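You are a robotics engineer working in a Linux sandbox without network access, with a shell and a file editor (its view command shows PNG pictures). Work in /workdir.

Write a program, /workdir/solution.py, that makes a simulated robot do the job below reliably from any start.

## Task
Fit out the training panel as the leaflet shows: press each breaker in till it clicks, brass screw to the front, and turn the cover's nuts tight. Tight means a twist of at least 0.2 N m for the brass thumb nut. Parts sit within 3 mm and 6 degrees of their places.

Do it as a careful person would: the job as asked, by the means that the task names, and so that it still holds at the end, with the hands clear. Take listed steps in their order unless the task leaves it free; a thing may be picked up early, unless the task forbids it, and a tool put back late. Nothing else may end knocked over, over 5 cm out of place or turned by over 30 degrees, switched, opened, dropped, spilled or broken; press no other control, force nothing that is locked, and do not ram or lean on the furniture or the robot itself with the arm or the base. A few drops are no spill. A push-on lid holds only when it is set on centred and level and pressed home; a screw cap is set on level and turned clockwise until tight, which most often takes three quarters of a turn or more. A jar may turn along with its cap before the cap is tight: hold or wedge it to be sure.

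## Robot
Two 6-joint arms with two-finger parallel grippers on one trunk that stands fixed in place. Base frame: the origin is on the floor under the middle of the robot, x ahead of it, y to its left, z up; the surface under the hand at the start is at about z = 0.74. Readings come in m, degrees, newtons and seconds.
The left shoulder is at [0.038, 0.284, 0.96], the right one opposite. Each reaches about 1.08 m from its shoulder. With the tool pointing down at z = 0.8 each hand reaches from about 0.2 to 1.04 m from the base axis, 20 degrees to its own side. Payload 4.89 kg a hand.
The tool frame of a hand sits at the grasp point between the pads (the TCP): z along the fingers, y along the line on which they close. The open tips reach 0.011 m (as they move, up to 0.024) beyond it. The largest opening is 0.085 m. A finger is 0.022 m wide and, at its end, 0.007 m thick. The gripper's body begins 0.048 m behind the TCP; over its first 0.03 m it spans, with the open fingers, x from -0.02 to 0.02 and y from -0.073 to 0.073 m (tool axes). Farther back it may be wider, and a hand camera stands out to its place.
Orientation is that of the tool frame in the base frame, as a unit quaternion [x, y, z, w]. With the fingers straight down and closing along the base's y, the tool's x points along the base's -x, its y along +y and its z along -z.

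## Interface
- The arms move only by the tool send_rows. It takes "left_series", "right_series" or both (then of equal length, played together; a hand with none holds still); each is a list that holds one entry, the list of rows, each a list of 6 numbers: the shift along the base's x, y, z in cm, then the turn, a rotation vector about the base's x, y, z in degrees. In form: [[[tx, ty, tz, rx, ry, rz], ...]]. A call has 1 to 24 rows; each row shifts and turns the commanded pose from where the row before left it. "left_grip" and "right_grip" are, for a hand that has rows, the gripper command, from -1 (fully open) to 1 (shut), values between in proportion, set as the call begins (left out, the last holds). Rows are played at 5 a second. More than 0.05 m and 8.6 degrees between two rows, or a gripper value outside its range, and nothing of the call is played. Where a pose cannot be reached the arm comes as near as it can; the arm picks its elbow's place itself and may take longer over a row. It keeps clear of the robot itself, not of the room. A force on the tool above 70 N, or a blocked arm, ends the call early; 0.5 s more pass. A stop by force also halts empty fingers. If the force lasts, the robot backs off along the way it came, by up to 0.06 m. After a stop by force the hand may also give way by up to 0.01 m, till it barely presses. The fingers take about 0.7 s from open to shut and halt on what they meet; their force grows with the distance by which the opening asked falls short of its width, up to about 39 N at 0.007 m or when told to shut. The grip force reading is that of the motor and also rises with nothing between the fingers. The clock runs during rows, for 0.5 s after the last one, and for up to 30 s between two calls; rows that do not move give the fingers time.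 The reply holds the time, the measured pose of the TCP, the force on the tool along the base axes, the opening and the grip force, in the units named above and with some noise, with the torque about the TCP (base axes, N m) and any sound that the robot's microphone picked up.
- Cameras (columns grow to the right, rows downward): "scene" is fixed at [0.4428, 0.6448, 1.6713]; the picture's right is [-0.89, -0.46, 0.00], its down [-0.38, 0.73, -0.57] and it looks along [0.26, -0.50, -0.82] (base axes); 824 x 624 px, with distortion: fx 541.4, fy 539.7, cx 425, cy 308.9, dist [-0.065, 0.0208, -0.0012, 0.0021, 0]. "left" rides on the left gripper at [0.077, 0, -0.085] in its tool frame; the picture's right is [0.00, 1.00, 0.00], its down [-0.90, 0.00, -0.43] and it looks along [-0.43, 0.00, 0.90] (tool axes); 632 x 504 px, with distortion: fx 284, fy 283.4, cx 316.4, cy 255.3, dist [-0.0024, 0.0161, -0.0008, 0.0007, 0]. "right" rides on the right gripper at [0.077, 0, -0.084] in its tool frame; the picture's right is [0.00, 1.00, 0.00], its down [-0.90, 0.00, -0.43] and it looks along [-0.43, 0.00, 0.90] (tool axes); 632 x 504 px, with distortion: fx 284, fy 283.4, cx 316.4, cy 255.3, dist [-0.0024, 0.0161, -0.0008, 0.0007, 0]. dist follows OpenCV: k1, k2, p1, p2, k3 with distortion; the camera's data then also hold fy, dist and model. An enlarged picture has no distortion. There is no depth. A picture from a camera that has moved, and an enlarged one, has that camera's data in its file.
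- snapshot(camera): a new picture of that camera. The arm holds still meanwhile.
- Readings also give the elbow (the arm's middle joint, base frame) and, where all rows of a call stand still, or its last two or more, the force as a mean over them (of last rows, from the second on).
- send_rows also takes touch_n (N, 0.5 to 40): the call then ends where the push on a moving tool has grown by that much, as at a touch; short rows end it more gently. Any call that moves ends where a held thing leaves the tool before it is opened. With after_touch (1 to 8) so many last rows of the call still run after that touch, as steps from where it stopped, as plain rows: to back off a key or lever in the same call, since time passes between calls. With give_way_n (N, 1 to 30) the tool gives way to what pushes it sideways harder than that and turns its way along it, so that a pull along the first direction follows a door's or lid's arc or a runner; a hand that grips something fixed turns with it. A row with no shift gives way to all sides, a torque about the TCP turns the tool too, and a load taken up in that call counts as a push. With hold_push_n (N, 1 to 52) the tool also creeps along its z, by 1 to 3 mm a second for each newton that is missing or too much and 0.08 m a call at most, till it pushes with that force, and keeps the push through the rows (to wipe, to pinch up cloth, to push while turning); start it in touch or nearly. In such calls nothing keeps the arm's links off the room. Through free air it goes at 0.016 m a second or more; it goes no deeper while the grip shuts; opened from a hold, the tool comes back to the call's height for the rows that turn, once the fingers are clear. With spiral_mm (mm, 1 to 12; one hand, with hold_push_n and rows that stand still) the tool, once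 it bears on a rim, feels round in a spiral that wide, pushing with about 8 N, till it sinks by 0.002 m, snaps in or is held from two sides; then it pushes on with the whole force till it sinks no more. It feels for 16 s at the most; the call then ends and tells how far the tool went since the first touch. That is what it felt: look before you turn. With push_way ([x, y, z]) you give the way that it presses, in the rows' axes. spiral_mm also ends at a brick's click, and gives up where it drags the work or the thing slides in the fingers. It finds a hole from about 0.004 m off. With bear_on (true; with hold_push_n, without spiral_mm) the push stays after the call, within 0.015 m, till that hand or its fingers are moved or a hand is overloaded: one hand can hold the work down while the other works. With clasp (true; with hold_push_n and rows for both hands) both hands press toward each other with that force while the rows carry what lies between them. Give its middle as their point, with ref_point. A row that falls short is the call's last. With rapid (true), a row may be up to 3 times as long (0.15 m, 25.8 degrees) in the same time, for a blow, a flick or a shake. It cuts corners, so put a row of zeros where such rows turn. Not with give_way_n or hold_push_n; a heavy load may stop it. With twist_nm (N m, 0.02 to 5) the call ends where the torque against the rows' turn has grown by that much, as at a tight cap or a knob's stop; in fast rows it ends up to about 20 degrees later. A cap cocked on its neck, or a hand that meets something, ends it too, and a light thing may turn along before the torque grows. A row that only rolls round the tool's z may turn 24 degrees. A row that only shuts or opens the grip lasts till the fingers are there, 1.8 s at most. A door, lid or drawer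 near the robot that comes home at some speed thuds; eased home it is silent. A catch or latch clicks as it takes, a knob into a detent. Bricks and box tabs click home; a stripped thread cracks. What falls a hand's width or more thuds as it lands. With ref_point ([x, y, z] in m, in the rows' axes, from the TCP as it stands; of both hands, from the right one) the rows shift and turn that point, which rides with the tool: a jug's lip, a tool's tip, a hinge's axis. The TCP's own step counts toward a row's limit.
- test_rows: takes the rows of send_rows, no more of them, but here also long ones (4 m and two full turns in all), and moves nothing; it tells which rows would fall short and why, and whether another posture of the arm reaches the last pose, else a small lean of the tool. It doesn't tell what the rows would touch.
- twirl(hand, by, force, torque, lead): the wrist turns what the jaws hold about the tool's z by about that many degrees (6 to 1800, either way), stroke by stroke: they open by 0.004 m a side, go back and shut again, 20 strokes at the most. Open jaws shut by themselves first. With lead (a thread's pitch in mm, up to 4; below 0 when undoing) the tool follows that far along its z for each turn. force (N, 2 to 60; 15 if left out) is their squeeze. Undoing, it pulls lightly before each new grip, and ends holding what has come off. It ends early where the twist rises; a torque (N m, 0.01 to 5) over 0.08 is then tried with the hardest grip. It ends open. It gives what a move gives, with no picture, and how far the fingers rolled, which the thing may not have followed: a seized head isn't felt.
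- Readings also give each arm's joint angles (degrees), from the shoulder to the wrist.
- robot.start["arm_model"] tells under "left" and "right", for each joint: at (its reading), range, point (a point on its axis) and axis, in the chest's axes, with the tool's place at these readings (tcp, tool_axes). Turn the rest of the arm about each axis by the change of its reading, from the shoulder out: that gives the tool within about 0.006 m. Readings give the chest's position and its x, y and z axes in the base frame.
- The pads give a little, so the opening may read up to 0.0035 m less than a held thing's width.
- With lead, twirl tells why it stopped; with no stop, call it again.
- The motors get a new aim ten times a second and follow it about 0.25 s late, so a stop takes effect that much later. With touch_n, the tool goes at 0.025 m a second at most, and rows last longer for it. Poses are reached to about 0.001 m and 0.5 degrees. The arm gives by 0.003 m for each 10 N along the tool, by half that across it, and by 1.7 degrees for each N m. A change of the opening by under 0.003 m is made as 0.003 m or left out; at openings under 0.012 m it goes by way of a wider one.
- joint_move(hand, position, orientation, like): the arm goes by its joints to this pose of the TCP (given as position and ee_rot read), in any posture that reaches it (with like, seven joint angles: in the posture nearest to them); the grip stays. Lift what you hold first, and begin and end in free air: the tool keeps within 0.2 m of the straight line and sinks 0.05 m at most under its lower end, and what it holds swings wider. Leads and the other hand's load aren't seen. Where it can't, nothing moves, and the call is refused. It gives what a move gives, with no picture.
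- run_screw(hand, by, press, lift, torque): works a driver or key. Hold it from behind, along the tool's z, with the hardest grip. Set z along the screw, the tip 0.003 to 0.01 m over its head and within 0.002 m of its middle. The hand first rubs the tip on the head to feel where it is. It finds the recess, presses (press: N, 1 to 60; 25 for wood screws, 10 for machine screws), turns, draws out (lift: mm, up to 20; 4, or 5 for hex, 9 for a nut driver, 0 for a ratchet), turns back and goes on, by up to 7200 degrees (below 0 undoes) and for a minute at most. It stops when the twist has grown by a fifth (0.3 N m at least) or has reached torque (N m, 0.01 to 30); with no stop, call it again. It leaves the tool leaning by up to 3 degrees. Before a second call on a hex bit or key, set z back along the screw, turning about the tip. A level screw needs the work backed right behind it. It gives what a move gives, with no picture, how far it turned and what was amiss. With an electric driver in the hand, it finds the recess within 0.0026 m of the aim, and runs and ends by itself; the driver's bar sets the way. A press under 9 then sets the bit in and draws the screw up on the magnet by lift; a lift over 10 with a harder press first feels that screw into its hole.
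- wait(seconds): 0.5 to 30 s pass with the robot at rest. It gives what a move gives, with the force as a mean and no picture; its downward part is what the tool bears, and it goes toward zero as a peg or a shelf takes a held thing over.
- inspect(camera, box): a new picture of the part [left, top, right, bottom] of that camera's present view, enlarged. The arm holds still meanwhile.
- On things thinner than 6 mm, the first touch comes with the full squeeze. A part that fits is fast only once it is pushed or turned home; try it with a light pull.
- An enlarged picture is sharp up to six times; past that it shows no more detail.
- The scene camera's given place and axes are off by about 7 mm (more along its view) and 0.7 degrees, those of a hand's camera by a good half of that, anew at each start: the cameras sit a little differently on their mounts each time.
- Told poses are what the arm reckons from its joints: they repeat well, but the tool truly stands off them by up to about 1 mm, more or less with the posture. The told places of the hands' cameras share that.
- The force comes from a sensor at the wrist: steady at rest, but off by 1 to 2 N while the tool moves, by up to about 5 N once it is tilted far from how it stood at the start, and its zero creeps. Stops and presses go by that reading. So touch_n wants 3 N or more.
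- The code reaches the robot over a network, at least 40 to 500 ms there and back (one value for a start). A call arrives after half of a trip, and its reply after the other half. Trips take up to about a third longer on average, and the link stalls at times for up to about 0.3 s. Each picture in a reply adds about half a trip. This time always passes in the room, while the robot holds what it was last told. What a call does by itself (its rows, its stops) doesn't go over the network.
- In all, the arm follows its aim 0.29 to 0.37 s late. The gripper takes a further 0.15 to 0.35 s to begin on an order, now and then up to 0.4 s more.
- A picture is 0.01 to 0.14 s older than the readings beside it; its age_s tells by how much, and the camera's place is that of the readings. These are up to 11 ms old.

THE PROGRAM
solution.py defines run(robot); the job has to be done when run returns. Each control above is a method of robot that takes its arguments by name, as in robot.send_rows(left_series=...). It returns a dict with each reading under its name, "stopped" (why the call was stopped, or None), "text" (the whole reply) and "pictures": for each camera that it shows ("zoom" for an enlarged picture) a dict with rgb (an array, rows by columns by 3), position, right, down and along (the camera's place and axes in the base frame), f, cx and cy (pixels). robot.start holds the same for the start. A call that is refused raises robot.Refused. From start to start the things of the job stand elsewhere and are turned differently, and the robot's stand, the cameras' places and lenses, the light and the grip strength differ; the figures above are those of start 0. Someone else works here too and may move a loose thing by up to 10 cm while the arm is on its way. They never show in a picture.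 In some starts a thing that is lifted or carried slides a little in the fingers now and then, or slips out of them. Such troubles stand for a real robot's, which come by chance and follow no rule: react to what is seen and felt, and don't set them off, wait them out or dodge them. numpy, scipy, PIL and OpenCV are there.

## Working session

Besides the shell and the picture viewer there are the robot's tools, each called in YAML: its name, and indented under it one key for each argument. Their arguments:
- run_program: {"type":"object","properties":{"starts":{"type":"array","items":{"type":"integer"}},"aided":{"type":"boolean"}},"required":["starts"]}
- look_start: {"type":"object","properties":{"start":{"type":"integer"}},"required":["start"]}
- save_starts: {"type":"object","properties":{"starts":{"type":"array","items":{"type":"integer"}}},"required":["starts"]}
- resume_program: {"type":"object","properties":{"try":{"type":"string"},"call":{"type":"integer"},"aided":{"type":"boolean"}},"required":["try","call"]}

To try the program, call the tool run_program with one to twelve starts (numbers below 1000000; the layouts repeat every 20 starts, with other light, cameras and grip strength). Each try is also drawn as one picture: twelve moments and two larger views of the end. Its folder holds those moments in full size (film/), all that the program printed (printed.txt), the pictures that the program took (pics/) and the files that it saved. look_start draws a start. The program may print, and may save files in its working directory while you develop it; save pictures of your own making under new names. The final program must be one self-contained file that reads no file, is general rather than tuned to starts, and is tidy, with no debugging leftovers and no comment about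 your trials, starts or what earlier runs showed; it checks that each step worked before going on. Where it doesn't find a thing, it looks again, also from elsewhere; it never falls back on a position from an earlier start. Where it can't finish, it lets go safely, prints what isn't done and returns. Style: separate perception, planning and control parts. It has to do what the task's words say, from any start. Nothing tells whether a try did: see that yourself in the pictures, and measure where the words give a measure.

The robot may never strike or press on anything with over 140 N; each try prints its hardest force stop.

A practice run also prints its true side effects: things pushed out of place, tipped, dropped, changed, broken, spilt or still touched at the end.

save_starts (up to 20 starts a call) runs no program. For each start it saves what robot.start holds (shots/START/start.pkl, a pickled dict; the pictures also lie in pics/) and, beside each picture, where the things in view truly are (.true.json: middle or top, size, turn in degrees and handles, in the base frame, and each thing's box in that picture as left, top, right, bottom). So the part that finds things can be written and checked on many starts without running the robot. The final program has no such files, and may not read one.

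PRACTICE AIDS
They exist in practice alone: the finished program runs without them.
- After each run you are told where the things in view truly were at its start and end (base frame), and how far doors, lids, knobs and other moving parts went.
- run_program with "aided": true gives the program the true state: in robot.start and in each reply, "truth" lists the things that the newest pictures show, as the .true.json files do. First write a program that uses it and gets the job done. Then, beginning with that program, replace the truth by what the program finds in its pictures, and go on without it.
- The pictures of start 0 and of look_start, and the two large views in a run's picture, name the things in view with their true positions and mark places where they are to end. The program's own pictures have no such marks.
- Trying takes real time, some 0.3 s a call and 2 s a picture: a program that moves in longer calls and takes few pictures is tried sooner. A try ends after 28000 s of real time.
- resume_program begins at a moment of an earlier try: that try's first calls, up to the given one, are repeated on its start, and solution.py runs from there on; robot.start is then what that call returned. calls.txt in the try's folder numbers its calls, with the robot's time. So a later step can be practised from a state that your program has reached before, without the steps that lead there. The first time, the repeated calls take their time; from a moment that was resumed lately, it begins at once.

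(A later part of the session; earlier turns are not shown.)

```bash
cd /workdir; cat src/d_perception.py
```

```text
# =============================================================================
# Perception
# =============================================================================

NEARBY = 0.12           # m round a place within which a fallen or moved part is sought
QUARTER_TURNS = Rotation.create_group("O").as_matrix()


def ramp(value, start, end):
    return np.clip((value - start) / (end - start), 0, 1)


def kept(method):
    """A property that is remembered for the pictures used last."""
    return property(lru_cache(maxsize=11)(method))


class Camera:
    """What is learnt about a hand camera: the table's colour in it, and its mounting error."""

    def __init__(self):
        self.table_colour = None
        self.lever = None
        self.mount = np.eye(4)

    def told_pose(self, picture, tool):
        """The picture's pose, its place tied to the tool's so that the arm's own errors cancel."""
        pose = frame_from_axes([picture[axis] for axis in ("right", "down", "along")], picture["position"])
        if self.lever is None:
            self.lever = carry(inverse(pose), tool[:3, 3])
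        return shifted(pose, tool[:3, 3] - carry(pose, self.lever))

    def balance(self, views):
        pixels = np.concatenate([view.rgb[::4, ::4].reshape(-1, 3) for view in views]).astype(np.float32)
        plain = (np.ptp(pixels, axis=1) < 0.35 * pixels.max(1)) & (pixels.mean(1) > 0.6 * np.median(pixels))
        self.table_colour = np.median(pixels[plain], axis=0)


class View:
    """A picture without distortion, its camera's place, and the things that rode with the hand."""

    def __init__(self, picture, camera, tool, blockers):
        self.rgb = picture["rgb"]
        self.told = camera.told_pose(picture, tool)
        self.focal, self.centre = picture["f"], np.array([picture["cx"], picture["cy"]])
        self.size = np.array(self.rgb.shape[1::-1])
        self.camera, self.blockers = camera, list(blockers)
        self.explained = np.zeros(2, np.float32)

    @property
    def pose(self):
        return self.told @ self.camera.mount

    @property
    def eye(self):
        return self.pose[:3, 3]

    def project(self, points, pose=None):
        local = carry(inverse(self.pose if pose is None else pose), points)
        return local[..., :2] / np.maximum(local[..., 2:], MM) * self.focal + self.centre

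    def pixel_size(self, points):
        return carry(inverse(self.pose), points)[..., 2] / self.focal

    def on_plane(self, pixels, height):
        rays = np.c_[(pixels - self.centre) / self.focal, np.ones(len(pixels))] @ self.pose[:3, :3].T
        return self.eye + rays * ((height - self.eye[2]) / np.minimum(rays[:, 2:], -0.05))

    def shows(self, points, others=(), border=4):
        """Which points lie in the picture with nothing known in front of them."""
        pixels = self.project(points)
        shown = ((pixels > border) & (pixels < self.size - 1 - border)).all(-1)
        for thing in (*self.blockers, *others):
            back = inverse(thing.pose)
            shown[shown] = ~thing.shape.hides(carry(back, points[shown]), carry(back, self.eye), 0.5 * MM)
        return shown

    def without(self, things):
        """This view without the edges that these things account for."""
        view = copy.copy(self)
        view.explained = np.zeros((*self.rgb.shape[:2], 2), np.float32)
        for thing in things:
            others = [other for other in things if other is not thing]
            pose = fit(thing.shape, thing.pose, [self], spread(1, 0.2), others).pose
            points, steps = thing.shape.edges(carry(inverse(pose), self.eye))
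            shown = self.shows(carry(pose, points), others)
            starts, ends = (self.project(carry(pose, (points + 1.5 * end * steps)[shown])) for end in SIDES)
            for start, end, (x, y) in zip(starts, ends, unit(ends - starts + 1e-9).tolist()):
                cv2.line(view.explained, *np.int32(np.round([start, end])).tolist(), (y * y - x * x, -2 * x * y), 4)
        return view

    @kept
    def shade(self):
        """Logarithm of the picture, so that an edge counts alike in light and shadow."""
        return np.log(cv2.GaussianBlur(self.rgb.astype(np.float32), (0, 0), 0.8) + 20)

    @kept
    def colours(self):
        """For each of COLOURS, how well each pixel matches it, from 0 to 255."""
        rgb = cv2.GaussianBlur(self.rgb.astype(np.float32), (0, 0), 1.0)
        hue, saturation, value = cv2.split(cv2.cvtColor(rgb / self.camera.table_colour, cv2.COLOR_RGB2HSV))

        def tinted(middle, half, least):
            off = np.abs((hue - middle + 180) % 360 - 180)
            return ramp(off, half + 8, half) * ramp(saturation, least - 0.12, least) * ramp(value, 0.1, 0.2)

        glare = ramp(value, 1.5, 1.9) + ramp(rgb.max(2), 235, 250)
        pale = ramp(saturation, 0.36, 0.24)
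        around = cv2.resize(cv2.medianBlur(self.rgb[::6, ::6].min(2), 25), tuple(self.size)) + 1.0
        maps = dict(red=tinted(0, 10, 0.42), blue=tinted(221, 16, 0.38), green=tinted(118, 36, 0.3),
                    yellow=tinted(46, 7, 0.58), brass=tinted(42, 10, 0.58) + glare,
                    copper=tinted(22, 8, 0.52) + glare,
                    black=ramp(value, 0.9, 0.6) * ramp(saturation * value, 0.3, 0.18),
                    grey=pale * ramp(value, 0.4, 0.6), white=pale * ramp(rgb.min(2) / around, 1.0, 1.2))
        return np.array([np.uint8(255 * np.minimum(maps[colour], 1)) for colour in COLOURS])

    @kept
    def edges(self):
        """Along thin edges: their strength times the cosine and sine of twice the gradient's angle."""
        dx, dy = (cv2.Sobel(self.shade, -1, *order, scale=1 / 8) for order in ((1, 0), (0, 1)))
        thin = cv2.Canny((dx * 1000).astype(np.int16), (dy * 1000).astype(np.int16), 15, 25, L2gradient=True)
        field = np.dstack([(dx * dx - dy * dy).mean(2), (2 * dx * dy).mean(2)])
        new = (field * self.explained).sum(2) <= 0.7 * np.linalg.norm(field, axis=2)
        return field * (((thin > 0) & new) / ((dx * dx + dy * dy).mean(2) + 0.025 ** 2))[..., None]

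    @lru_cache(maxsize=40)
    def edge_field(self, level):
        """The edges in hundredths, spread by a width that doubles every second level."""
        sigma = 2 ** (level / 2)
        return np.int16(cv2.GaussianBlur(self.edges, (0, 0), sigma) * (220 * sigma))


def likeness(shape, poses, views, slack, others=None):
    """For many poses at once: how well the colours agree, and the edges within `slack` metres.

    A white face looks white only where the light falls on it from above.
    With `others` given the poses lie close together, and what hides the first counts for all.
    """
    sums = np.zeros((2, 3, len(poses)))
    middle = carry(poses[0], shape.middle)
    light = np.argmax(poses[:, 2, :3] @ Shape.SIGHT_LINES.T, axis=1)
    for view in views:
        local = (inverse(view.pose) @ poses).astype(np.float32)
        rotation, place = local[:, :3, :3], local[:, :3, 3:]
        to_eye = -(place * rotation).sum(1) - shape.middle
        line = np.argmax(to_eye @ Shape.SIGHT_LINES.T, axis=1)
        for kind, samples in enumerate((shape.face_samples, shape.edge_samples)):
            x, y, z = (rotation @ samples.points.T + place).transpose(1, 0, 2)
            x, y = x / np.maximum(z, MM), y / np.maximum(z, MM)
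            u, v = ((a * view.focal + np.float32(c + 0.5)).astype(int) for a, c in zip((x, y), view.centre))
            shown = (u >= 0) & (v >= 0) & (u < view.size[0]) & (v < view.size[1])
            if others is not None:
                shown &= view.shows(carry(poses[0], samples.points), others)
            pixel = np.where(shown, v * view.size[0] + u, 0)
            weight = samples.seen[line]
            if kind == 0:
                weight = weight * np.where(samples.detail == COLOURS.index("white"), 3 * samples.seen[light], 1)
                match = view.colours.reshape(len(COLOURS), -1)[samples.detail, pixel] / np.float32(255)
            else:
                tx, ty, tz = (rotation @ samples.detail.T).transpose(1, 0, 2)
                tx, ty = tx - x * tz, ty - y * tz
                blur = slack * view.focal / np.linalg.norm(middle - view.eye)
                field = view.edge_field(max(0, round(2 * np.log2(blur)))).reshape(-1, 2).take(pixel, axis=0)
                match = field[..., 0] * (ty * ty - tx * tx) - field[..., 1] * 2 * tx * ty
                match = np.clip(match / (100 * (tx * tx + ty * ty) + 1), -0.3, 1)
            sums[kind] += (match * weight * shown).sum(1), (weight * shown).sum(1), weight.sum(1)
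    least = 0.6 if others is None else 0.1 / max(len(views), 1)
    return sums[:, 0] / np.maximum(sums[:, 1], least * sums[:, 2] + 0.1)


def merit(colour, edges):
    return (0.2 + 0.8 * colour) * edges


def search(shape, pose, views, doubt, others=(), axes=UPRIGHT):
    """The best pose within about `doubt` (along `axes`), by trying many and narrowing down."""
    rng = np.random.default_rng(0)
    best = pose[None]
    reach = max(doubt[:3].max(), 0.6 * shape.radius * np.median(doubt[3:]))
    for scale, count in ((1, 1200), (0.4, 500), (0.15, 400)):
        steps = (rng.normal(size=(count, 2, 3)) * doubt.reshape(2, 3) * scale @ axes.T).reshape(-1, 6)
        parents = best[np.arange(count) % len(best)]
        poses = np.concatenate([best, nudge(steps, middles_of(shape, parents)) @ parents])
        score = merit(*likeness(shape, poses, views, max(0.5 * reach * scale, 0.6 * MM), others))
        best = poses[np.argsort(-score)[:6]]
    return best[0]


def match_edges(view, points, steps, reach):
    """Across each projected edge, the likeliest edge in the picture within `reach` metres."""
    pixels = view.project(points)
    along = view.project(points + steps) - pixels
    normals = unit(along[:, ::-1] * (-1, 1) + 1e-9)
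    radius = max(reach / np.median(view.pixel_size(points)), 1.5)
    offsets = np.arange(-np.ceil(radius) - 1.5, np.ceil(radius) + 1.6, 0.5)
    grid = (pixels[:, None, None] + offsets[:, None, None] * normals[:, None, None]
            + np.linspace(-1, 1, 5)[:, None] * along[:, None, None]).astype(np.float32)
    profile = cv2.remap(view.shade, grid.reshape(len(points), -1, 2), None, cv2.INTER_LINEAR,
                        borderMode=cv2.BORDER_REPLICATE)
    profile = np.exp(profile).reshape(len(points), len(offsets), 5, 3).mean(2)
    slope = np.linalg.norm(profile[:, 2:] - profile[:, :-2], axis=2)
    before, here, after = slope[:, :-2], slope[:, 1:-1], slope[:, 2:]
    contrast = here / profile[:, 2:-2].mean(2)
    strength = np.where((here > before) & (here >= after), contrast ** 2 / (contrast ** 2 + 0.04 ** 2), 0)
    rows, k = np.arange(len(points)), np.argmax(strength * np.exp(-(offsets[2:-2] / radius) ** 2), axis=1)
    a, b, c = before[rows, k], here[rows, k], after[rows, k]
    offset = offsets[2:-2][k] + np.clip(0.25 * (a - c) / np.minimum(a - 2 * b + c, -1e-9), -0.25, 0.25)
    return pixels + offset[:, None] * normals, normals, strength[rows, k]


# From 0 to 1: how well model and pictures agree (`merit`), their edges alone (`support`), and how much shows (`share`).
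Sighting = namedtuple("Sighting", "pose merit support share")


def fit(shape, pose, views, doubt, others=(), axes=UPRIGHT, expected=None):
    """Draws the model's edges onto those of the pictures, staying near the expected pose."""
    expected = pose if expected is None else expected
    stiffness = np.kron(np.eye(2), axes.T) / doubt[:, None]
    visible, share = [], 0.0
    for view in views:
        points, steps = shape.edges(carry(inverse(pose), view.eye))
        shown = view.shows(carry(pose, points), others)
        if shown.sum() > 5:
            visible.append((view, points[shown], steps[shown]))
            share = max(share, shown.mean())
    if not visible:
        return Sighting(pose, 0.0, 0.0, 0.0)
    for reach in np.array([3, 2, 1.5, 1, 1, 0.8, 0.8]) * MM:
        pivot = carry(pose, shape.middle)
        rows = []
        for view, points, steps in visible:
            points = carry(pose, points)
            found, normals, strength = match_edges(view, points, steps @ pose[:3, :3].T, reach)
            pixels, size = view.project(points), view.pixel_size(points)
            across = np.c_[normals, -((pixels - view.centre) * normals).sum(1) / view.focal]
            across = across @ view.pose[:3, :3].T
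            miss = ((found - pixels) * normals).sum(1) * size
            rows.append(np.c_[across, np.cross(points - pivot, across), miss, strength, size])
        rows = np.concatenate(rows)
        jacobian, (miss, strength, size) = rows[:, :6], rows[:, 6:].T
        home = np.r_[carry(expected, shape.middle) - pivot, turn_vector(expected[:3, :3] @ pose[:3, :3].T)]
        noise, step = np.maximum(reach / 3, 0.5 * size), np.zeros(6)
        for _ in range(4):
            weight = strength / (noise ** 2 + (miss - jacobian @ step) ** 2) * min(1, 60 / len(miss))
            step = np.linalg.solve((jacobian.T * weight) @ jacobian + stiffness.T @ stiffness,
                                   (jacobian.T * weight) @ miss + stiffness.T @ stiffness @ home)
        pose = nudge(step, pivot) @ pose
    axis = np.concatenate([np.abs(steps).argmax(1) for _, _, steps in visible])
    agreeing = strength * (np.abs(miss) < np.maximum(0.6 * MM, size))
    support = np.average(agreeing, weights=np.bincount(axis)[axis] ** -0.5)
    colour = likeness(shape, pose[None], views, MM, others)[0, 0]
    return Sighting(pose, merit(colour, support), support, share)


def locate(shape, pose, views, doubt, others=(), axes=UPRIGHT, margin=0.02):
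    """Measures a thing that is known to within `doubt`; a pose farther off has to be better by `margin`."""
    near = fit(shape, pose, views, doubt, others, axes)
    far = fit(shape, search(shape, pose, views, doubt, others, axes), views, doubt, others, axes, pose)
    return far if far.merit > near.merit + margin else near


class Table:
    """The table top: its height, its outline, and where it was seen to be bare."""

    CELL, CORNER, CELLS = 5 * MM, np.array([0.15, -0.8]), (320, 220)

    def __init__(self, views, height):
        self.height = height
        cells = np.indices(self.CELLS[::-1]).transpose(1, 2, 0)
        points = np.dstack([self.CORNER + cells * self.CELL, np.full(cells.shape[:2], height)])
        votes = np.zeros(cells.shape[:2])
        for view in views:
            bright = view.rgb.mean(2) > 0.68 * view.camera.table_colour.mean()
            plain = cv2.blur(np.linalg.norm(view.edges, axis=2), (9, 9)) < 0.06
            bare = (view.colours[COLOURS.index("grey")] > 204) & bright & plain
            votes += cv2.remap(2 * np.float32(bare) - 1, np.float32(view.project(points)), None, cv2.INTER_NEAREST)
        bare = cv2.morphologyEx(np.uint8(votes > 0), cv2.MORPH_OPEN, np.ones((5, 5)))
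        _, labels, stats, _ = cv2.connectedComponentsWithStats(bare)
        areas = stats[:, cv2.CC_STAT_AREA] * (np.arange(len(stats)) > 0)
< truncated lines 280-351 >
...):
    """How much more a breaker's front shoulder varies in colour than its back one (a logarithm); 0 if hidden."""
    patch = MM * np.array(list(itertools.product(np.arange(-7, 7.1), np.arange(-5, 5.1), [1])))
    spots = np.concatenate([solid.middle + patch for solid in thing.shape.solids if solid.colour == "brass"])
    leads = []
    for view in views:
        shoulders = [carry(thing.pose, spots * (1, end, 1)) for end in SIDES]
        shoulders = [points[view.shows(points, [thing, *others])] for points in shoulders]
        if min(map(len, shoulders)) > 0.6 * len(spots):
            pixels = (np.round(view.project(points)).astype(int).T for points in shoulders)
            front, back = (view.shade[v, u].std(0).max() + 0.01 for u, v in pixels)
            leads.append(np.log(front / back))
    return np.mean(leads) if leads else 0.0


def levelled(thing):
    """The nearest pose in which a thing rests flat."""
    up = max((rest[2] for rest in thing.part.rests), key=lambda up: up @ thing.pose[2, :3])
    axis = np.cross(thing.pose[:3, :3] @ up, EZ)
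    angle = np.arcsin(min(np.linalg.norm(axis), 1))
    return nudge(np.r_[0, 0, 0, axis / np.sinc(angle / np.pi)], thing.middle) @ thing.pose


def kept_above(thing, height, eye):
    """One picture tells distance poorly: a thing that seems sunk into the table is drawn up along the line of sight."""
    sight = eye - thing.middle
    return shifted(thing.pose, sight / sight[2] * max(0, height - thing.bottom))


def right_way_round(part, found, views, doubt, others):
    """A sighting or its twin. From above, an upturned nut shows all the edges of an upright one, and more."""
    twin = fit(part.shape, found.pose @ part.twin, views, doubt, others)
    if part is NUT:
        return twin if twin.support - found.support > 0.13 * twin.pose[2, 2] else found
    return twin if twin.merit - found.merit > 0.3 * screw_lead(Thing(part, found.pose), views, others) else found


def measure_loose(thing, views, doubt, others):
    """Measures a loose thing: which way round it is, and whether it lies flat."""
    part, shape = thing.part, thing.shape
    found = locate(shape, thing.pose, views, doubt, others)
    if part.twin is not None:
        found = right_way_round(part, found, views, doubt, others)
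    level = levelled(Thing(part, found.pose))
    flat = fit(shape, level, views, doubt * (1, 1, 1, 0.01, 0.01, 1), others)
    lean = gap(level, found.pose)[1]
    slight = lean < min(np.degrees(2.5 * MM / shape.radius), 4)
    return flat if slight or (lean < 12 and flat.merit > found.merit - 0.04) else found


def measure_held(thing, tool, view, others):
    """Measures a thing between the pads, where it may have slid or turned."""
    shape, axes, doubt = thing.shape, tool[:3, :3], spread([2.5, 0.7, 2.5], [0.7, 3, 0.7])

    def refined(pose):
        return fit(shape, pose, [view], doubt, others, axes)

    def worth(sighting):
        return sighting.support + 0.15 * sighting.share - 0.001 * gap(sighting.pose, thing.pose)[1]

    expected = refined(thing.pose)
    if expected.support > 0.88:
        return expected
    starts = [nudge(np.r_[shift * MM * axes[:, 0], np.radians(angle) * axes[:, 1]], carry(tool, 0.012 * EZ))
              @ thing.pose for shift, angle in itertools.product((-5, 0, 5), range(-21, 22, 7))]
    slid = [refined(search(shape, start, [view], doubt * (1, 1, 1.6, 1, 1, 1), others, axes)) for start in starts]
    slid = refined(max(slid, key=worth).pose)
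    return slid if worth(slid) > worth(expected) + 0.05 else expected


def worth_of(thing, views, others):
    """How well the pictures bear a thing out. Each is fitted by itself, as their cameras' places are not exact."""
    seen = [fit(thing.shape, thing.pose, [view], spread(1.5, 0.3), others) for view in views]
    shares = np.array([sighting.share for sighting in seen])
    merits = [sighting.merit for sighting in seen]
    return merits @ shares / (shares.sum() + 1e-6) * min(1, shares.max(initial=0) / 0.65)


def detect(part, count, views, region, others, doubted=()):
    """Up to `count` things of one kind that lie apart from the other things, each with its worth.

    Places where a close look has found nothing (`doubted`) are worth less.
    """
    shape, others, found, measured = part.shape, list(others), [], []
    step, angle = coarse_steps(shape)
    doubt = spread([0.6 * step / MM, 0.6 * step / MM, 4], np.array([0.3, 0.3, 0.5]) * angle)
    ranked = [pair for view in views for pair in candidates(part, view, region, others)]
    scores, poses = (np.array([pair[k] for pair in ranked]) for k in (0, 1))
    waiting = [Thing(part, pose) for pose in distinct(shape, poses, scores, 80, 0.3)]

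    def best_with(batch):
        for thing in batch:
            waiting.remove(thing)
            near = best_views(views, thing.middle)
            thing.pose = fit(shape, search(shape, thing.pose, near, doubt, others), near, doubt, others).pose
            doubts = sum(other.part is part and other.encloses(thing.middle, 0) for other in doubted)
            measured.append((thing, worth_of(thing, near, others) - 0.15 * doubts))
        measured[:] = [pair for pair in measured if pair[0].clearance(others, 0) > -4 * MM]
        return max(measured, key=lambda pair: pair[1], default=(None, 0))

    for _ in range(count):
        thing, worth = best_with(waiting[:max(2, 8 - len(measured) // 2)])
        while waiting and worth < 0.55:
            thing, worth = best_with(waiting[:4])
        if thing is None:
            break
        thing, worth = best_with([rival for rival in waiting if thing.encloses(rival.middle, 0)][:6])
        thing.pose = measure_loose(thing, best_views(views, thing.middle), doubt / 2, others).pose
        found.append((thing, worth))
        others.append(thing)
        waiting[:] = [other for other in waiting if not thing.encloses(other.middle, 8 * MM)]
        measured[:] = [pair for pair in measured if not thing.encloses(pair[0].middle, 8 * MM)]
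    return found


class Relief:
    """The least and the greatest height at which a fallen part can be borne, round a place on the table.

    Loose things may bear it, but may as well have been pushed aside.
    """

    CELL, CELLS = 2 * MM, 400
    CORNERS = np.array(list(itertools.product(SIDES, repeat=3)))

    def __init__(self, place, others):
        self.place = place
        self.fixed = [other for other in others if other.part.name in (PANEL.name, LEAFLET.name)]
        self.least = cv2.erode(self.heights(thing for thing in self.fixed if tilt_of(thing.pose) < 5), np.ones((5, 5)))
        self.most = np.maximum(cv2.dilate(self.heights(others), np.ones((5, 5))), float(place[2] + 0.02))

    def heights(self, things):
        heights = np.full((self.CELLS, self.CELLS), self.place[2], np.float32)
        for thing in things:
            for middle, half in zip(thing.shape.middles, thing.shape.halves):
                corners = carry(thing.pose, middle + half * self.CORNERS)
                outline = cv2.convexHull(np.stack(self.cells(corners)[::-1], 1))
                heights = np.maximum(heights, cv2.fillConvexPoly(np.zeros_like(heights), outline, corners[:, 2].max()))
        return heights

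    def cells(self, points):
        return tuple(np.int32(np.clip((points[..., k] - self.place[k]) / self.CELL + self.CELLS / 2, 0, self.CELLS - 1))
                     for k in (0, 1))

    def limits(self, shape, rotations, middles):
        """For each pose, the height of the middle below which it would sink in, and above which it would tip."""
        offsets = (shape.edge_samples.points - shape.middle).astype(np.float32) @ np.float32(rotations).swapaxes(1, 2)
        cells = self.cells(offsets + np.float32(middles)[:, None])
        borne = self.most[cells] - offsets[..., 2]
        halves = [np.where(side * offsets[..., k] > -4 * MM, borne, 0).max(1) for side in SIDES for k in (0, 1)]
        return (self.least[cells] - offsets[..., 2]).max(1), np.min(halves, axis=0) + 0.06 * shape.radius

    def settle(self, shape, rotations, middles):
        """Those of the poses that can rest, each moved up or down till it does."""
        batches = np.array_split(np.arange(len(middles)), 1 + len(middles) // 2000)
        low, high = np.concatenate([self.limits(shape, rotations[batch], middles[batch]) for batch in batches], axis=1)
        middles = np.c_[middles[:, :2], np.clip(middles[:, 2], low, high)]
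        return frame(rotations, middles - rotations @ shape.middle)[low < high]

    def bears(self, thing):
        low, high = self.limits(thing.shape, thing.pose[None, :3, :3], thing.middle[None])
        return low[0] - 5 * MM < thing.middle[2] < high[0] + 5 * MM and thing.clearance(self.fixed, 0) > -5.5 * MM


def likely_middles(part, relief, views, rng):
    """Random points over a place on the table, most of them where the pictures show edges and the part's colour."""
    points = relief.place + rng.uniform((-NEARBY, -NEARBY, 0), (NEARBY, NEARBY, 0.11), (60000, 3))
    cells = relief.cells(points)
    chance = 1.0 * (points[:, 2] > relief.least[cells])
    for view in views:
        window = (int(part.shape.radius / view.pixel_size(relief.place)) | 1,) * 2
        busy = cv2.blur((view.edges ** 2).sum(2), window)
        tinted = cv2.blur(view.colours[COLOURS.index(part.key)], window) / 255 + 0.05
        u, v = np.clip(view.project(points), 0, view.size - 1).astype(int).T
        chance *= (np.abs(busy * tinted)[v, u] + 1e-5) ** (2 / len(views))
    return points[rng.choice(len(points), 180000, p=chance / chance.sum())]


def evidence(shape, poses, views, slack):
    """The merits of poses, less for those that show little detail from above, as these fit almost anything."""
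    detail = shape.edge_samples.seen.mean(1)[np.argmax(poses[:, 2, :3] @ Shape.SIGHT_LINES.T, axis=1)]
    batches = np.array_split(poses, 1 + len(poses) // 2000)
    return np.concatenate([merit(*likeness(shape, batch, views, slack)) for batch in batches]) * np.sqrt(detail)


def likely_poses(part, relief, views):
    """The best poses of a part that may lie anyhow near a place on the table, bred from many random ones."""
    shape, rng = part.shape, np.random.default_rng(0)
    middles = likely_middles(part, relief, views, rng)
    resting = np.array([turn(EZ, yaw) @ rest for rest in part.rests for yaw in range(0, 360, 3)])
    tips = rng.normal(size=(len(middles), 3)) * rng.choice([0, 0.25, 0.25, 2], (len(middles), 1)) * shape.slimness
    poses = relief.settle(shape, rng.choice(resting, len(tips)) @ Rotation.from_rotvec(tips).as_matrix(), middles)
    for count, share in zip((200, 100, 60, 40, 20), 0.12 * 0.7 ** np.arange(5)):
        best = distinct(shape, poses, evidence(shape, poses, views, share * shape.radius), count, 2 * share + 0.1)
        parents = np.repeat(best, 240, axis=0)
        shifts, turns = rng.normal(size=(2, len(parents), 3)) * share
        rotations = parents[:, :3, :3] @ Rotation.from_rotvec(turns * shape.slimness).as_matrix()
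        rotations[::3] = rotations[::3] @ rng.choice(QUARTER_TURNS, len(rotations[::3]))
        poses = np.r_[best, relief.settle(shape, rotations, middles_of(shape, parents) + 0.8 * shape.radius * shifts)]
    return best


def find_anyhow(part, place, views, others):
    """A part that lies in any pose near a place on the table, and its worth."""
    shape, relief, rated = part.shape, Relief(place, others), []
    bare, doubt = [view.without(others) for view in views], spread(2, 2.5 * shape.slimness)
    for pose in likely_poses(part, relief, bare):
        pose = search(shape, pose, bare, doubt, others, pose[:3, :3])
        thing = Thing(part, fit(shape, pose, views, 1.5 * doubt, others, pose[:3, :3]).pose)
        if relief.bears(thing) and all(other.distance_to(thing.middle[None], 0) >= 0 for other in others):
            worth = worth_of(thing, views, others)
            rated.append((worth * evidence(shape, thing.pose[None], bare, 1.2 * MM)[0], thing))
    if not rated:
        return None, 0
    _, thing = max(rated, key=lambda pair: pair[0])
    thing.pose = measure_loose(thing, views, spread(1.5, 1.5), others).pose
    return thing, worth_of(thing, views, others)


def find_panel(part, views, region):
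    """The panel and its worth. Each camera is asked by itself, as the two disagree until they are calibrated."""
    found = [(Thing(part, levelled(thing)), worth) for camera in {view.camera: None for view in views}
             for thing, worth in detect(part, 1, [view for view in views if view.camera is camera], region, [])]
    return max(found, key=lambda pair: pair[1], default=(None, 0))


def calibrate(panel, views):
    """Finds the cameras' mounting errors from views of the panel; gives the panel's pose, or None if they disagree.

    Each arm sees the panel a little shifted, by the error in its own reckoning.
    """
    cameras = list({view.camera: None for view in views})
    points = panel.shape.edge_rows[::12, 0]

    def unpack(x):
        own = x[4:].reshape(-1, 9)
        return (nudge(np.r_[x[:3] * 0.01, 0, 0, x[3] * 0.03], panel.middle) @ panel.pose,
                dict(zip(cameras, nudge(own[:, :6] * spread(5, 0.5)))), dict(zip(cameras, own[:, 6:] * MM)))

    def misfit(x, targets):
        pose, mounts, shifts = unpack(x)
        rows = [view.project(carry(pose, shown) + shifts[view.camera], view.told @ mounts[view.camera]) - pixels
                for view, shown, pixels in targets]
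        return np.concatenate([row.ravel() for row in rows] + [3 * x])

    pose = panel.pose
    for doubt in (spread(6, 1.2), spread(1.5, 0.4)):
        targets = []
        for view in views:
            sighting = locate(panel.shape, pose, [view], doubt)
            if sighting.merit > 0.45:
                shown = points[view.shows(carry(sighting.pose, points))]
                targets.append((view, shown, view.project(carry(sighting.pose, shown))))
        solution = least_squares(misfit, np.zeros(4 + 9 * len(cameras)), loss="soft_l1", args=(targets,))
        if len(targets) < 0.7 * len(views) or np.median(np.abs(solution.fun)) > 1.0:
            return None
        pose, mounts, _ = unpack(solution.x)
        for camera in cameras:
            camera.mount = mounts[camera]
    return pose


def read_order(view, leaflet):
    """The breaker for each slot, as the leaflet's view from above shows; None if it is unclear."""
    patch = np.array(list(itertools.product((-1.5, 0, 1.5), (39.5, 41, 42.5), (0,))))
    points = carry(leaflet.pose, MM * np.array([patch + (134.2 + 10.25 * k, 0, 0) for k in SLOTS]))
    if not view.shows(points.reshape(-1, 3)).all():
        return None
    u, v = np.round(view.project(points)).astype(int).transpose(2, 0, 1)
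    match = np.array([view.colours[COLOURS.index(part.key), v, u].mean(1) / 255 for part in BREAKERS]).T
    ranked = np.sort(match, axis=1)
    return [BREAKERS[k] for k in match.argmax(1)] if (ranked[:, -1] - ranked[:, -2] > 0.3).all() else None
```

```bash
cd /workdir; cat src/f_control.py
```

```text
# =============================================================================
# Control
# =============================================================================

WIDE_BOX = (316, 150, 188)      # column, row and half width of the part of a picture that is enlarged
PICK_BOX = (316, 200, 170)
WORK_BOX = (316, 255, 215)
LOW_HOVER = 0.023               # m over its seat, where a part is lined up
TIGHT = 0.3                     # N m
GUESSED = 0.2                   # least merit of a sighting that deserves a close look,
SEEN = 0.35                     # of one that is believed where it was expected,
CLEARLY_SEEN = 0.5              # of one that is believed anywhere,
PLAIN = 0.67                    # and of one that leaves no doubt in a single picture


class Mishap(Exception):
    """A step did not go as planned; looking again and trying again may help."""


class Arm:
    """One arm with its gripper and camera."""

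    def __init__(self, robot, readings, side):
        self.robot, self.readings, self.side = robot, readings, side
        self.camera = Camera()
        self.load = None
        self.width = None
        self.let_go = None
        self.sounds = []

    def read(self, name):
        return np.array(self.readings[f"{self.side}_{name}"])

    @property
    def pose(self):
        return frame(Rotation.from_quat(self.read("ee_rot")).as_matrix(), self.read("position"))

    @property
    def opening(self):
        return float(self.read("opening")) / MM

    @property
    def held(self):
        """The load, placed in the base frame."""
        return Thing(self.load.part, self.pose @ self.load.pose)

    def call(self, control, **arguments):
        """Calls one of the robot's moving controls and gives its reply."""
        try:
            reply = getattr(self.robot, control)(**arguments)
        except self.robot.Refused as refusal:
            raise Mishap(f"the robot refused a move: {refusal}") from refusal
        self.readings.update(reply)
        self.sounds.append(str(reply.get("heard", "")))
        if self.load and self.opening < max(self.width - 5, 3):
            name, self.width = self.load.part.name, self.opening
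            if self.opening < 3 or "left the tool" in (reply["stopped"] or ""):
                self.unload()
            raise Mishap(f"the {name} slipped from the grip")
        return reply

    def unload(self):
        """Notes where the load is as it leaves the fingers."""
        if self.load:
            self.load, self.let_go = None, self.held

    def send(self, rows, opening=None, **options):
        options[f"{self.side}_series"] = [np.array(rows, float).tolist()]
        if opening is not None:
            options[f"{self.side}_grip"] = float(1 - 2 * opening / OPEN)
        return self.call("send_rows", **options)["stopped"]

    def follow(self, poses, opening=None, **options):
        """Moves through tool poses; gives the reason if it was stopped on the way."""
        poses = [self.pose, *poses]
        rows = [np.r_[(b - a)[:3, 3] * 100, np.degrees(turn_vector(b[:3, :3] @ a[:3, :3].T))]
                for a, b in zip(poses, poses[1:])]
        for first in range(0, len(rows), 24):
            stopped = self.send(rows[first:first + 24], opening, **options)
            if stopped:
                return stopped
        return None

    def glide(self, goal, step, **options):
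        """Moves on a straight line in steps of this length."""
        start = self.pose
        distance, angle = gap(start, goal)
        change = np.r_[(goal - start)[:3, 3], turn_vector(goal[:3, :3] @ start[:3, :3].T)]
        count = int(max(distance / step, angle / 4)) + 1
        shares = np.r_[np.arange(1, count + 1) / count, 1]
        return self.follow(nudge(np.outer(shares, change), start[:3, 3]) @ start, **options)

    def feel_way(self, goal):
        """Moves through a gap, stopping at a touch; tells whether it got there."""
        return any(not self.glide(goal, 5 * MM, touch_n=7) for _ in range(2)) or gap(self.pose, goal)[0] < 2.5 * MM

    def reach(self, goal):
        if not self.feel_way(goal):
            raise Mishap(f"the {self.side} hand met something on its way")

    def settle(self, goal):
        """Takes up what a move has left over, unless it is within the joints' play."""
        distance, angle = gap(self.pose, goal)
        if distance > 0.7 * MM or angle > 0.4:
            self.glide(goal, 5 * MM)

    def set_opening(self, opening):
        self.send([np.zeros(6)], opening)

    def release(self, opening):
        self.unload()
        self.set_opening(opening)

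    def look(self, part=WIDE_BOX):
        column, row, half = part
        corners = [column - half, row - 0.797 * half, column + half, row + 0.797 * half]
        picture = self.robot.inspect(camera=self.side, box=[max(0, round(c)) for c in corners])["pictures"]["zoom"]
        return View(picture, self.camera, self.pose, hand_things(self.pose, self.opening))


class Worker:
    """The steps of the job, each checked by sight, touch or sound."""

    def __init__(self, robot):
        readings = dict(robot.start)
        chest = frame_from_axes(readings["chest axes"], readings["chest position"])
        self.arms = {side: Arm(robot, readings, side) for side in ("left", "right")}
        self.scene = Scene()
        self.planner = Planner(self.scene, {side: Kinematics(readings["arm_model"][side], chest)
                                            for side in self.arms})

    # ---- getting about ----

    def travel(self, arm, goal, opening=None):
        """Moves through free air, the other arm out of the way."""
        for other in self.arms.values():
            if other is not arm:
                self.park(other)
        self._drive(arm, goal, opening)

    def _drive(self, arm, goal, opening):
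        for _ in range(4):
            route = self.planner.route(arm.side, arm.pose, goal, max(arm.opening, opening or 0), arm.load)
            if route is None:
                arm.feel_way(self.planner.drawn_in(arm.side, arm.pose))
            elif arm.follow(route or [goal], opening):
                arm.send([np.zeros(6)] * 3)
            elif gap(arm.pose, goal)[0] < 3 * MM and gap(arm.pose, goal)[1] < 1.5:
                return
        raise Mishap(f"the {arm.side} arm did not get where it should")

    def park(self, arm):
        place = (0.42, 0.52 if arm.side == "left" else -0.52, self.scene.height + 0.32)
        if np.linalg.norm(arm.pose[:3, 3] - place) > 0.02:
            self._drive(arm, frame(pointing_down(0), place), None)

    def look_from(self, arm, tool):
        """A picture from this pose, or None if the arm cannot stand there."""
        if not self.planner.is_free(arm.side, tool, OPEN):
            return None
        self.travel(arm, tool, OPEN)
        return arm.look()

    # ---- getting to know the scene ----

    def survey(self, shift=np.zeros(3)):
        """Pictures of the whole table from above."""
        views = []
        for side, (outer, inner) in (("right", (-0.36, -0.09)), ("left", (0.38, 0.11))):
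            arm = self.arms[side]
            places = [(0.53, outer), (0.78, outer), (0.78, inner), (0.53, inner)]
            tools = [frame(pointing_down(0), np.r_[place, self.scene.height + 0.35] + shift) for place in places]
            taken = list(filter(None, (self.look_from(arm, tool) for tool in tools)))
            if arm.camera.table_colour is None:
                arm.camera.balance(taken)
            views += taken
        return views

    def look_closely(self, point, count):
        """So many pictures of a place from nearby, from different sides."""
        arm = self.arms["left" if point[1] > 0 else "right"]
        stands = ((0, 5), (80, 22), (0, 32), (-80, 22), (40, 35), (-40, 35), (130, 15), (-130, 15), (0, 50))
        views = (self.look_from(arm, aimed_at(point, 0.28, yaw, lean)) for yaw, lean in stands)
        return list(itertools.islice(filter(None, views), count))

    def find_fixtures(self, views):
        """Finds the table, the panel and the leaflet."""
        scene = self.scene
        scene.table = scene.table or Table(views, scene.height)
        panel = scene.panel
        if not panel or worth_of(panel, best_views(views, panel.middle), scene.things(panel)) < CLEARLY_SEEN:
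            found, worth = find_panel(fitted_panel(scene.filled), views, Region(scene.height, scene.table.carries))
            if worth > CLEARLY_SEEN:
                scene.panel = found
            elif not panel:
                raise Mishap("the panel is not to be seen")
        if scene.leaflet is None:
            ahead = aimed_at(np.array([0.95, scene.panel.middle[1], scene.height + 0.13]), 0.56, 0, 48)
            views = list(filter(None, [self.look_from(self.arms["left"], ahead)])) + views
            beside = Region(scene.height + 4 * MM, lambda points: ~scene.panel.encloses(points, 5 * MM))
            found = detect(LEAFLET, 1, views, beside, [scene.panel])
            if not found or found[0][1] < SEEN:
                raise Mishap("the leaflet is not to be seen")
            scene.leaflet = found[0][0]

    def calibrate_cameras(self):
        """Looks at the panel from several sides with each hand."""
        panel, views = self.scene.panel, []
        stands = ((0.32, 0, 30), (0.3, 70, 25), (0.24, 120, 0), (0.33, 0, 0), (0.24, -120, 0), (0.3, -70, 25))
        for side in ("left", "right"):
            arm, base = self.arms[side], self.planner.kinematics[side].points[0]
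            toward = unit((panel.middle - base) * (1, 1, 0))
            heading = np.degrees(np.arctan2(toward[1], toward[0]))
            for distance, yaw, lean in stands:
                tools = (aimed_at(panel.pose[:3, 3] + 0.015 * EZ - short * toward, distance, heading + yaw, lean)
                         for short in (0, 0.05, 0.1, 0.15))
                views += itertools.islice(filter(None, (self.look_from(arm, tool) for tool in tools)), 1)
        panel.pose = calibrate(panel, views)
        if panel.pose is None:
            self.scene.panel = None
            raise Mishap("the pictures of the panel do not agree")

    def read_leaflet(self):
        leaflet = self.scene.leaflet
        for side, distance, lean in (("left", 0.4, 35), ("right", 0.4, 35), ("left", 0.46, 50), ("right", 0.36, 45)):
            view = self.look_from(self.arms[side], aimed_at(leaflet.middle, distance, yaw_of(leaflet.pose) + 90, lean))
            found = view and locate(leaflet.shape, leaflet.pose, [view], spread(10, 2))
            if found and found.merit > SEEN:
                leaflet.pose = found.pose
                order = read_order(view, leaflet)
                if order:
                    return order
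        self.scene.leaflet = None
        raise Mishap("the leaflet cannot be read")

    def seek(self, part, near):
        """Looks round a place from several sides for a part in any pose; notes and gives it if it is there."""
        scene = self.scene
        place = np.r_[near[:2], scene.height]
        views = self.look_closely(place + 0.03 * EZ, 4)
        thing, worth = find_anyhow(part, place, views, scene.taken()) if len(views) > 1 else (None, 0)
        if worth < CLEARLY_SEEN:
            return None
        thing.checks = 1
        scene.loose.append(thing)
        return thing

    def find_again(self, thing):
        """Seeks a thing that may have been moved, or that may lie otherwise than it seemed."""
        self.scene.loose.remove(thing)
        found = self.seek(thing.part, thing.middle)
        if not found:
            self.scene.doubted.append(thing)
            raise Mishap(f"the {thing.part.name} is not where it was")
        found.checks += thing.checks

    def find_loose(self, views, seats):
        """Finds the parts for these seats: strays first, then those on the table, then the rest by any clue."""
        scene = self.scene

        def missing(part):
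            return max(0, sum(seat.part is part for seat in seats) - sum(thing.part is part for thing in scene.loose))

        scene.loose = list(filter(None, [self.seek(stray.part, stray.middle) for stray in scene.strays]))
        hints = []
        for part in filter(missing, PARTS):
            region = scene.open_table(0.015 if part is COVER else 0.006)
            found = detect(part, missing(part), views, region, scene.taken(), scene.doubted)
            scene.loose += [thing for thing, worth in found if worth > CLEARLY_SEEN]
            hints += [thing for thing, worth in found if GUESSED < worth <= CLEARLY_SEEN]
        for part in PARTS:
            clues = [thing.middle for thing in hints + scene.strays if thing.part is part]
            for clue in clues + [carry(scene.panel.pose, 0.085 * end * EX) for end in SIDES]:
                if missing(part):
                    self.seek(part, clue)
        scene.strays = [thing for thing in scene.strays if missing(thing.part)]
        scene.doubted += [thing for thing in hints if missing(thing.part)]

    def measure(self, thing, view):
        """Measures a loose thing and its neighbours from nearby; tells whether it is plainly where it was."""
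        scene = self.scene
        found = measure_loose(thing, [view], spread(2, 1.5) if thing.checks else spread(4, 3), scene.things(thing))
        if found.merit * min(1, found.share / 0.3) < PLAIN - 0.16 * thing.checks:
            return False
        thing.pose = kept_above(Thing(thing.part, found.pose), min(scene.height, thing.bottom), view.eye)
        for other in scene.loose:
            if other is not thing and not other.checks and np.linalg.norm(other.middle - thing.middle) < NEARBY:
                found = measure_loose(other, [view], spread(3, 2), scene.things(other))
                if found.merit > CLEARLY_SEEN + 0.1 and found.share > 0.5:
                    other.pose = found.pose
        return True

    # ---- handling ----

    @staticmethod
    def close_on(arm, thing, grasp):
        """Brings the fingers round a thing and shuts them. Where they have little room, they feel to either side."""
        tool = thing.pose @ grasp.hold
        for aside in (0, 2.5, -2.5) if grasp.opening < grasp.grip.width + 8 else (0,):
            goal = shifted(tool, aside * MM * tool[:3, 1])
            arm.reach(backed_off(goal, 0.02))
            arm.settle(backed_off(goal, 0.02))
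            if arm.feel_way(goal):
                arm.set_opening(0)
                if abs(arm.opening - grasp.grip.width + 0.5) < 3.5:
                    return
                break
        raise Mishap(f"the fingers did not close on the {thing.part.name}")

    def take(self, arm, move):
        """Takes hold of the thing; gives False if a close look calls for another plan."""
        thing, grasp = move.thing, move.grasp
        hover = backed_off(thing.pose @ grasp.hold, HOVER)
        self.travel(arm, hover, grasp.opening)
        if not self.measure(thing, arm.look(PICK_BOX)):
            self.find_again(thing)
            return False
        tool = thing.pose @ grasp.hold
        distance, angle = gap(backed_off(tool, HOVER), hover)
        if distance > 0.025 or angle > 15 or not self.planner.rate_pick(arm.side, thing, grasp, slack=2):
            return False
        arm.glide(backed_off(tool, HOVER - 0.015), 0.01)
        try:
            self.close_on(arm, thing, grasp)
        except Mishap:
            self.planner.blocked.append(tool)
            arm.set_opening(grasp.opening)
            arm.glide(backed_off(tool, HOVER), 0.01)
            raise
        arm.load, arm.width = Thing(thing.part, inverse(grasp.hold)), arm.opening
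        self.scene.loose.remove(thing)
        return True

    def check_load(self, arm, view):
        """Measures how the part sits in the fingers."""
        found = measure_held(arm.held, arm.pose, view, self.scene.things())
        if found.support < 0.6:
            raise Mishap(f"the {arm.load.part.name} is not seen in the fingers")
        arm.load.pose = inverse(arm.pose) @ found.pose

    def check_panel(self, view, doubt, others=()):
        """Measures the panel afresh, if the picture shows enough of it."""
        panel = self.scene.panel
        found = locate(panel.shape, panel.pose, [view], spread([doubt, doubt, 0.7], [0.03, 0.03, doubt / 4]), others)
        if found.merit > SEEN:
            panel.pose = found.pose
        elif found.share > 0.25:
            raise Mishap("the panel is not where it was")

    def let_down(self, arm, opening):
        """Lowers the load onto whatever is beneath it, and lets go once that bears it."""
        if not arm.glide(raised(arm.pose, self.scene.height - arm.held.bottom - 0.012), 2 * MM, touch_n=5):
            raise Mishap(f"the {arm.load.part.name} finds nothing to stand on")
        arm.release(opening)
        self.scene.loose.append(arm.let_go)
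        arm.glide(backed_off(arm.pose, HOVER), 0.01)

    def set_down(self, arm, target, opening):
        """Stands the load on the table and lets go."""
        self.travel(arm, raised(target @ inverse(arm.load.pose), CRUISE))
        with contextlib.suppress(Mishap):
            self.check_load(arm, arm.look(WORK_BOX))
        tool = target @ inverse(arm.load.pose)
        arm.glide(raised(tool, CRUISE - 0.015), 0.01)
        arm.reach(raised(tool, 0.012))
        self.let_down(arm, opening)

    def put_back(self, arm, move):
        """Frees the hand after a mishap: the load goes back to its place, or else onto a bare patch."""
        thing = move.thing
        spots = self.planner.free_spots(thing, thing.middle)
        for target in (thing.pose, *(shifted(thing.pose, (spot - thing.middle) * (1, 1, 0)) for spot in spots)):
            with contextlib.suppress(Mishap):
                if arm.load and self.planner.kinematics[arm.side].solve(target @ move.grasp.hold) is not None:
                    self.set_down(arm, target, move.grasp.opening)
        if arm.load:
            self.let_down(arm, move.grasp.opening)

    def seated_tool(self, arm, move):
        """The tool's pose when the load sits in its seat."""
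        return self.scene.pose_of(move.seat) @ move.target @ inverse(arm.load.pose)

    def line_up(self, arm, move, doubt):
        """Measures part and panel in one picture, and gives the tool's pose at the seat."""
        view = arm.look(WORK_BOX)
        self.check_load(arm, view)
        self.check_panel(view, doubt, hand_things(arm.pose, arm.opening, arm.load)[1:])
        return self.seated_tool(arm, move)

    def lower_into_seat(self, arm, move):
        """Brings the load down into its seat, or for a nut onto the thread."""
        high = CRUISE + swing(arm.load) - move.seat.place[2]
        engaged = (9.5 if move.seat.part is NUT else 3) * MM
        self.travel(arm, raised(self.seated_tool(arm, move), high))
        tool = self.line_up(arm, move, 2)
        arm.settle(raised(tool, high))
        arm.reach(raised(tool, LOW_HOVER))
        for attempt in range(4):
            tool = self.line_up(arm, move, 0.7)
            arm.settle(raised(tool, LOW_HOVER))
            for touch in (6, 10):
                arm.glide(raised(tool, -6 * MM), 2 * MM, touch_n=touch)
                if (arm.pose - tool)[2, 3] < engaged:
                    return
            if attempt:
                arm.send([np.zeros(6)] * 3, hold_push_n=8, spiral_mm=3)
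                if (arm.pose - tool)[2, 3] < engaged:
                    return
            arm.glide(raised(tool, LOW_HOVER), 5 * MM)
        raise Mishap(f"the {move.seat.part.name} does not go into its place")

    def press_home(self, arm, move):
        """Presses a breaker till it clicks. One that is home already stays silent, and yields no further."""
        for force in (26, 40):
            arm.glide(raised(arm.pose, -(0.7 * force + 6) * MM), 1.6 * MM, touch_n=force)
            if any("snap" in sound or "click" in sound for sound in arm.sounds):
                return
        if (arm.pose - self.seated_tool(arm, move))[2, 3] > 1.5 * MM:
            raise Mishap("the breaker does not click")

    def square_up(self, arm, move):
        """Takes a nut anew, on its thread, if it has slid in the fingers."""
        square = inverse(move.grasp.hold)
        square[1, 3] = arm.load.pose[1, 3]
        distance, angle = gap(square, arm.load.pose)
        if distance > 3 * MM or angle > 4:
            tool = frame((self.scene.pose_of(move.seat) @ move.target)[:3, :3], arm.held.pose[:3, 3]) @ inverse(square)
            arm.release(move.grasp.opening)
            arm.reach(tool)

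    def screw_home(self, arm, move):
        """Turns the nut until it resists with the torque asked for."""
        self.square_up(arm, move)
        arm.unload()
        for _ in range(7):
            stopped = arm.call("twirl", hand=arm.side, by=1800, lead=1.0, torque=TIGHT)["stopped"] or ""
            if "torque asked" in stopped:
                return
            if "nothing" in stopped:
                break
        raise Mishap("the nut does not come tight")

    def is_seated(self, move, view):
        """Whether a picture shows the part in its seat."""
        part, scene = move.seat.part, self.scene
        self.check_panel(view, 1, [Thing(part, scene.pose_of(move.seat) @ move.target)])
        wanted = Thing(part, scene.pose_of(move.seat) @ move.target)
        found = locate(part.shape, wanted.pose, [view], spread(1.5, 1), [scene.panel], margin=0.07)
        distance = np.linalg.norm(carry(found.pose, part.shape.middle) - wanted.middle)
        return found.merit > SEEN and distance < 2.8 * MM and tilt_of(found.pose) < 5

    def check_seated(self, arm, move):
        """Looks at the part in its seat, from elsewhere too if need be, and counts the seat as filled."""
        if not self.is_seated(move, arm.look(WIDE_BOX if move.seat.part is COVER else PICK_BOX)):
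            views = self.look_closely(carry(self.scene.pose_of(move.seat), move.seat.part.shape.middle), 2)
            if not views or not all(self.is_seated(move, view) for view in views):
                raise Mishap(f"the {move.seat.part.name} does not sit in its place")
        self.scene.fill(move.seat)

    def fit_in(self, arm, move, at_seat):
        """Puts the load home on the panel, lets go and checks it."""
        arm.sounds.clear()
        try:
            if not at_seat:
                self.lower_into_seat(arm, move)
            if move.seat.part.how == "press":
                self.press_home(arm, move)
            elif move.seat.part.how == "screw":
                self.screw_home(arm, move)
            else:
                arm.glide(raised(arm.pose, -0.012), 1.6 * MM, touch_n=10)
            arm.unload()
        finally:
            if not arm.load:
                arm.set_opening(move.grasp.grip.width + 12)
            arm.glide(raised(arm.pose, HOVER), 0.01)
        self.check_seated(arm, move)

    def carry_out(self, move):
        arm, origin = self.arms[move.side], move.thing
        arm.let_go = None
        try:
            if not self.take(arm, move):
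                return
            at_seat = move.seat and self.scene.is_at_seat(origin, move.seat)
            if not at_seat:
                arm.glide(raised(arm.pose, max(self.scene.height + CRUISE - origin.bottom, 0.03)), 0.015)
            if move.seat:
                self.fit_in(arm, move, at_seat)
            else:
                self.set_down(arm, move.target, move.grasp.opening)
        except Mishap:
            self.planner.note_failure(move)
            if arm.load:
                self.put_back(arm, move)
            self.scene.lose(arm.let_go or origin)
            raise


class Job:
    """Works through the leaflet, looking again whenever a step goes wrong."""

    MOST_MISHAPS = 9        # in a row, with no part fitted between them
    SURVEY_SHIFTS = MM * np.array([(0, 0, 0), (-40, 50, 0), (40, -50, 20), (0, 0, 70)])

    def __init__(self, robot):
        self.worker = Worker(robot)
        self.scene = self.worker.scene
        self.steps = None

    def open_seats(self):
        """The empty seats of each step that is not finished."""
        steps = ([seat for seat in step if all(seat is not done for done in self.scene.filled)] for step in self.steps)
        return [step for step in steps if step]

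    def look_around(self, shift):
        worker = self.worker
        views = worker.survey(shift)
        worker.find_fixtures(views)
        if self.steps is None:
            worker.calibrate_cameras()
            self.scene.table = Table(views, self.scene.panel.pose[2, 3])
            self.steps = job_steps(worker.read_leaflet())
        worker.find_loose(views, sum(self.open_seats(), []))

    def next_move(self, seats):
        """Plans a move; where none is found, measures the parts from several sides and plans once more."""
        move = self.worker.planner.next_move(seats)
        if move is None:
            for thing in list(self.scene.loose):
                if not thing.checks and any(thing.part is seat.part for seat in seats):
                    self.worker.find_again(thing)
            self.worker.planner.blocked.clear()
            move = self.worker.planner.next_move(seats)
        return move

    def work(self):
        idle = 0
        while self.open_seats():
            seats, filled = self.open_seats()[0], len(self.scene.filled)
            move = self.next_move(seats)
            if move is None or idle > 12:
                raise Mishap(f"no way is seen to bring the {seats[0].part.name}")
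            self.worker.carry_out(move)
            idle = 0 if len(self.scene.filled) > filled else idle + 1

    def run(self):
        mishaps = 0
        while mishaps < self.MOST_MISHAPS:
            filled = len(self.scene.filled)
            try:
                self.look_around(self.SURVEY_SHIFTS[mishaps % len(self.SURVEY_SHIFTS)])
                self.work()
                break
            except Mishap as mishap:
                print(f"Looking again: {mishap}.")
            mishaps = 0 if len(self.scene.filled) > filled else mishaps + 1
        for arm in self.worker.arms.values():
            with contextlib.suppress(Mishap):
                self.worker.park(arm)
        missing = [seat.part.name for step in self.open_seats() for seat in step] if self.steps else ["everything"]
        print("Not done: " + ", ".join(missing) if missing else "The panel is fitted out.")


def run(robot):
    Job(robot).run()
```

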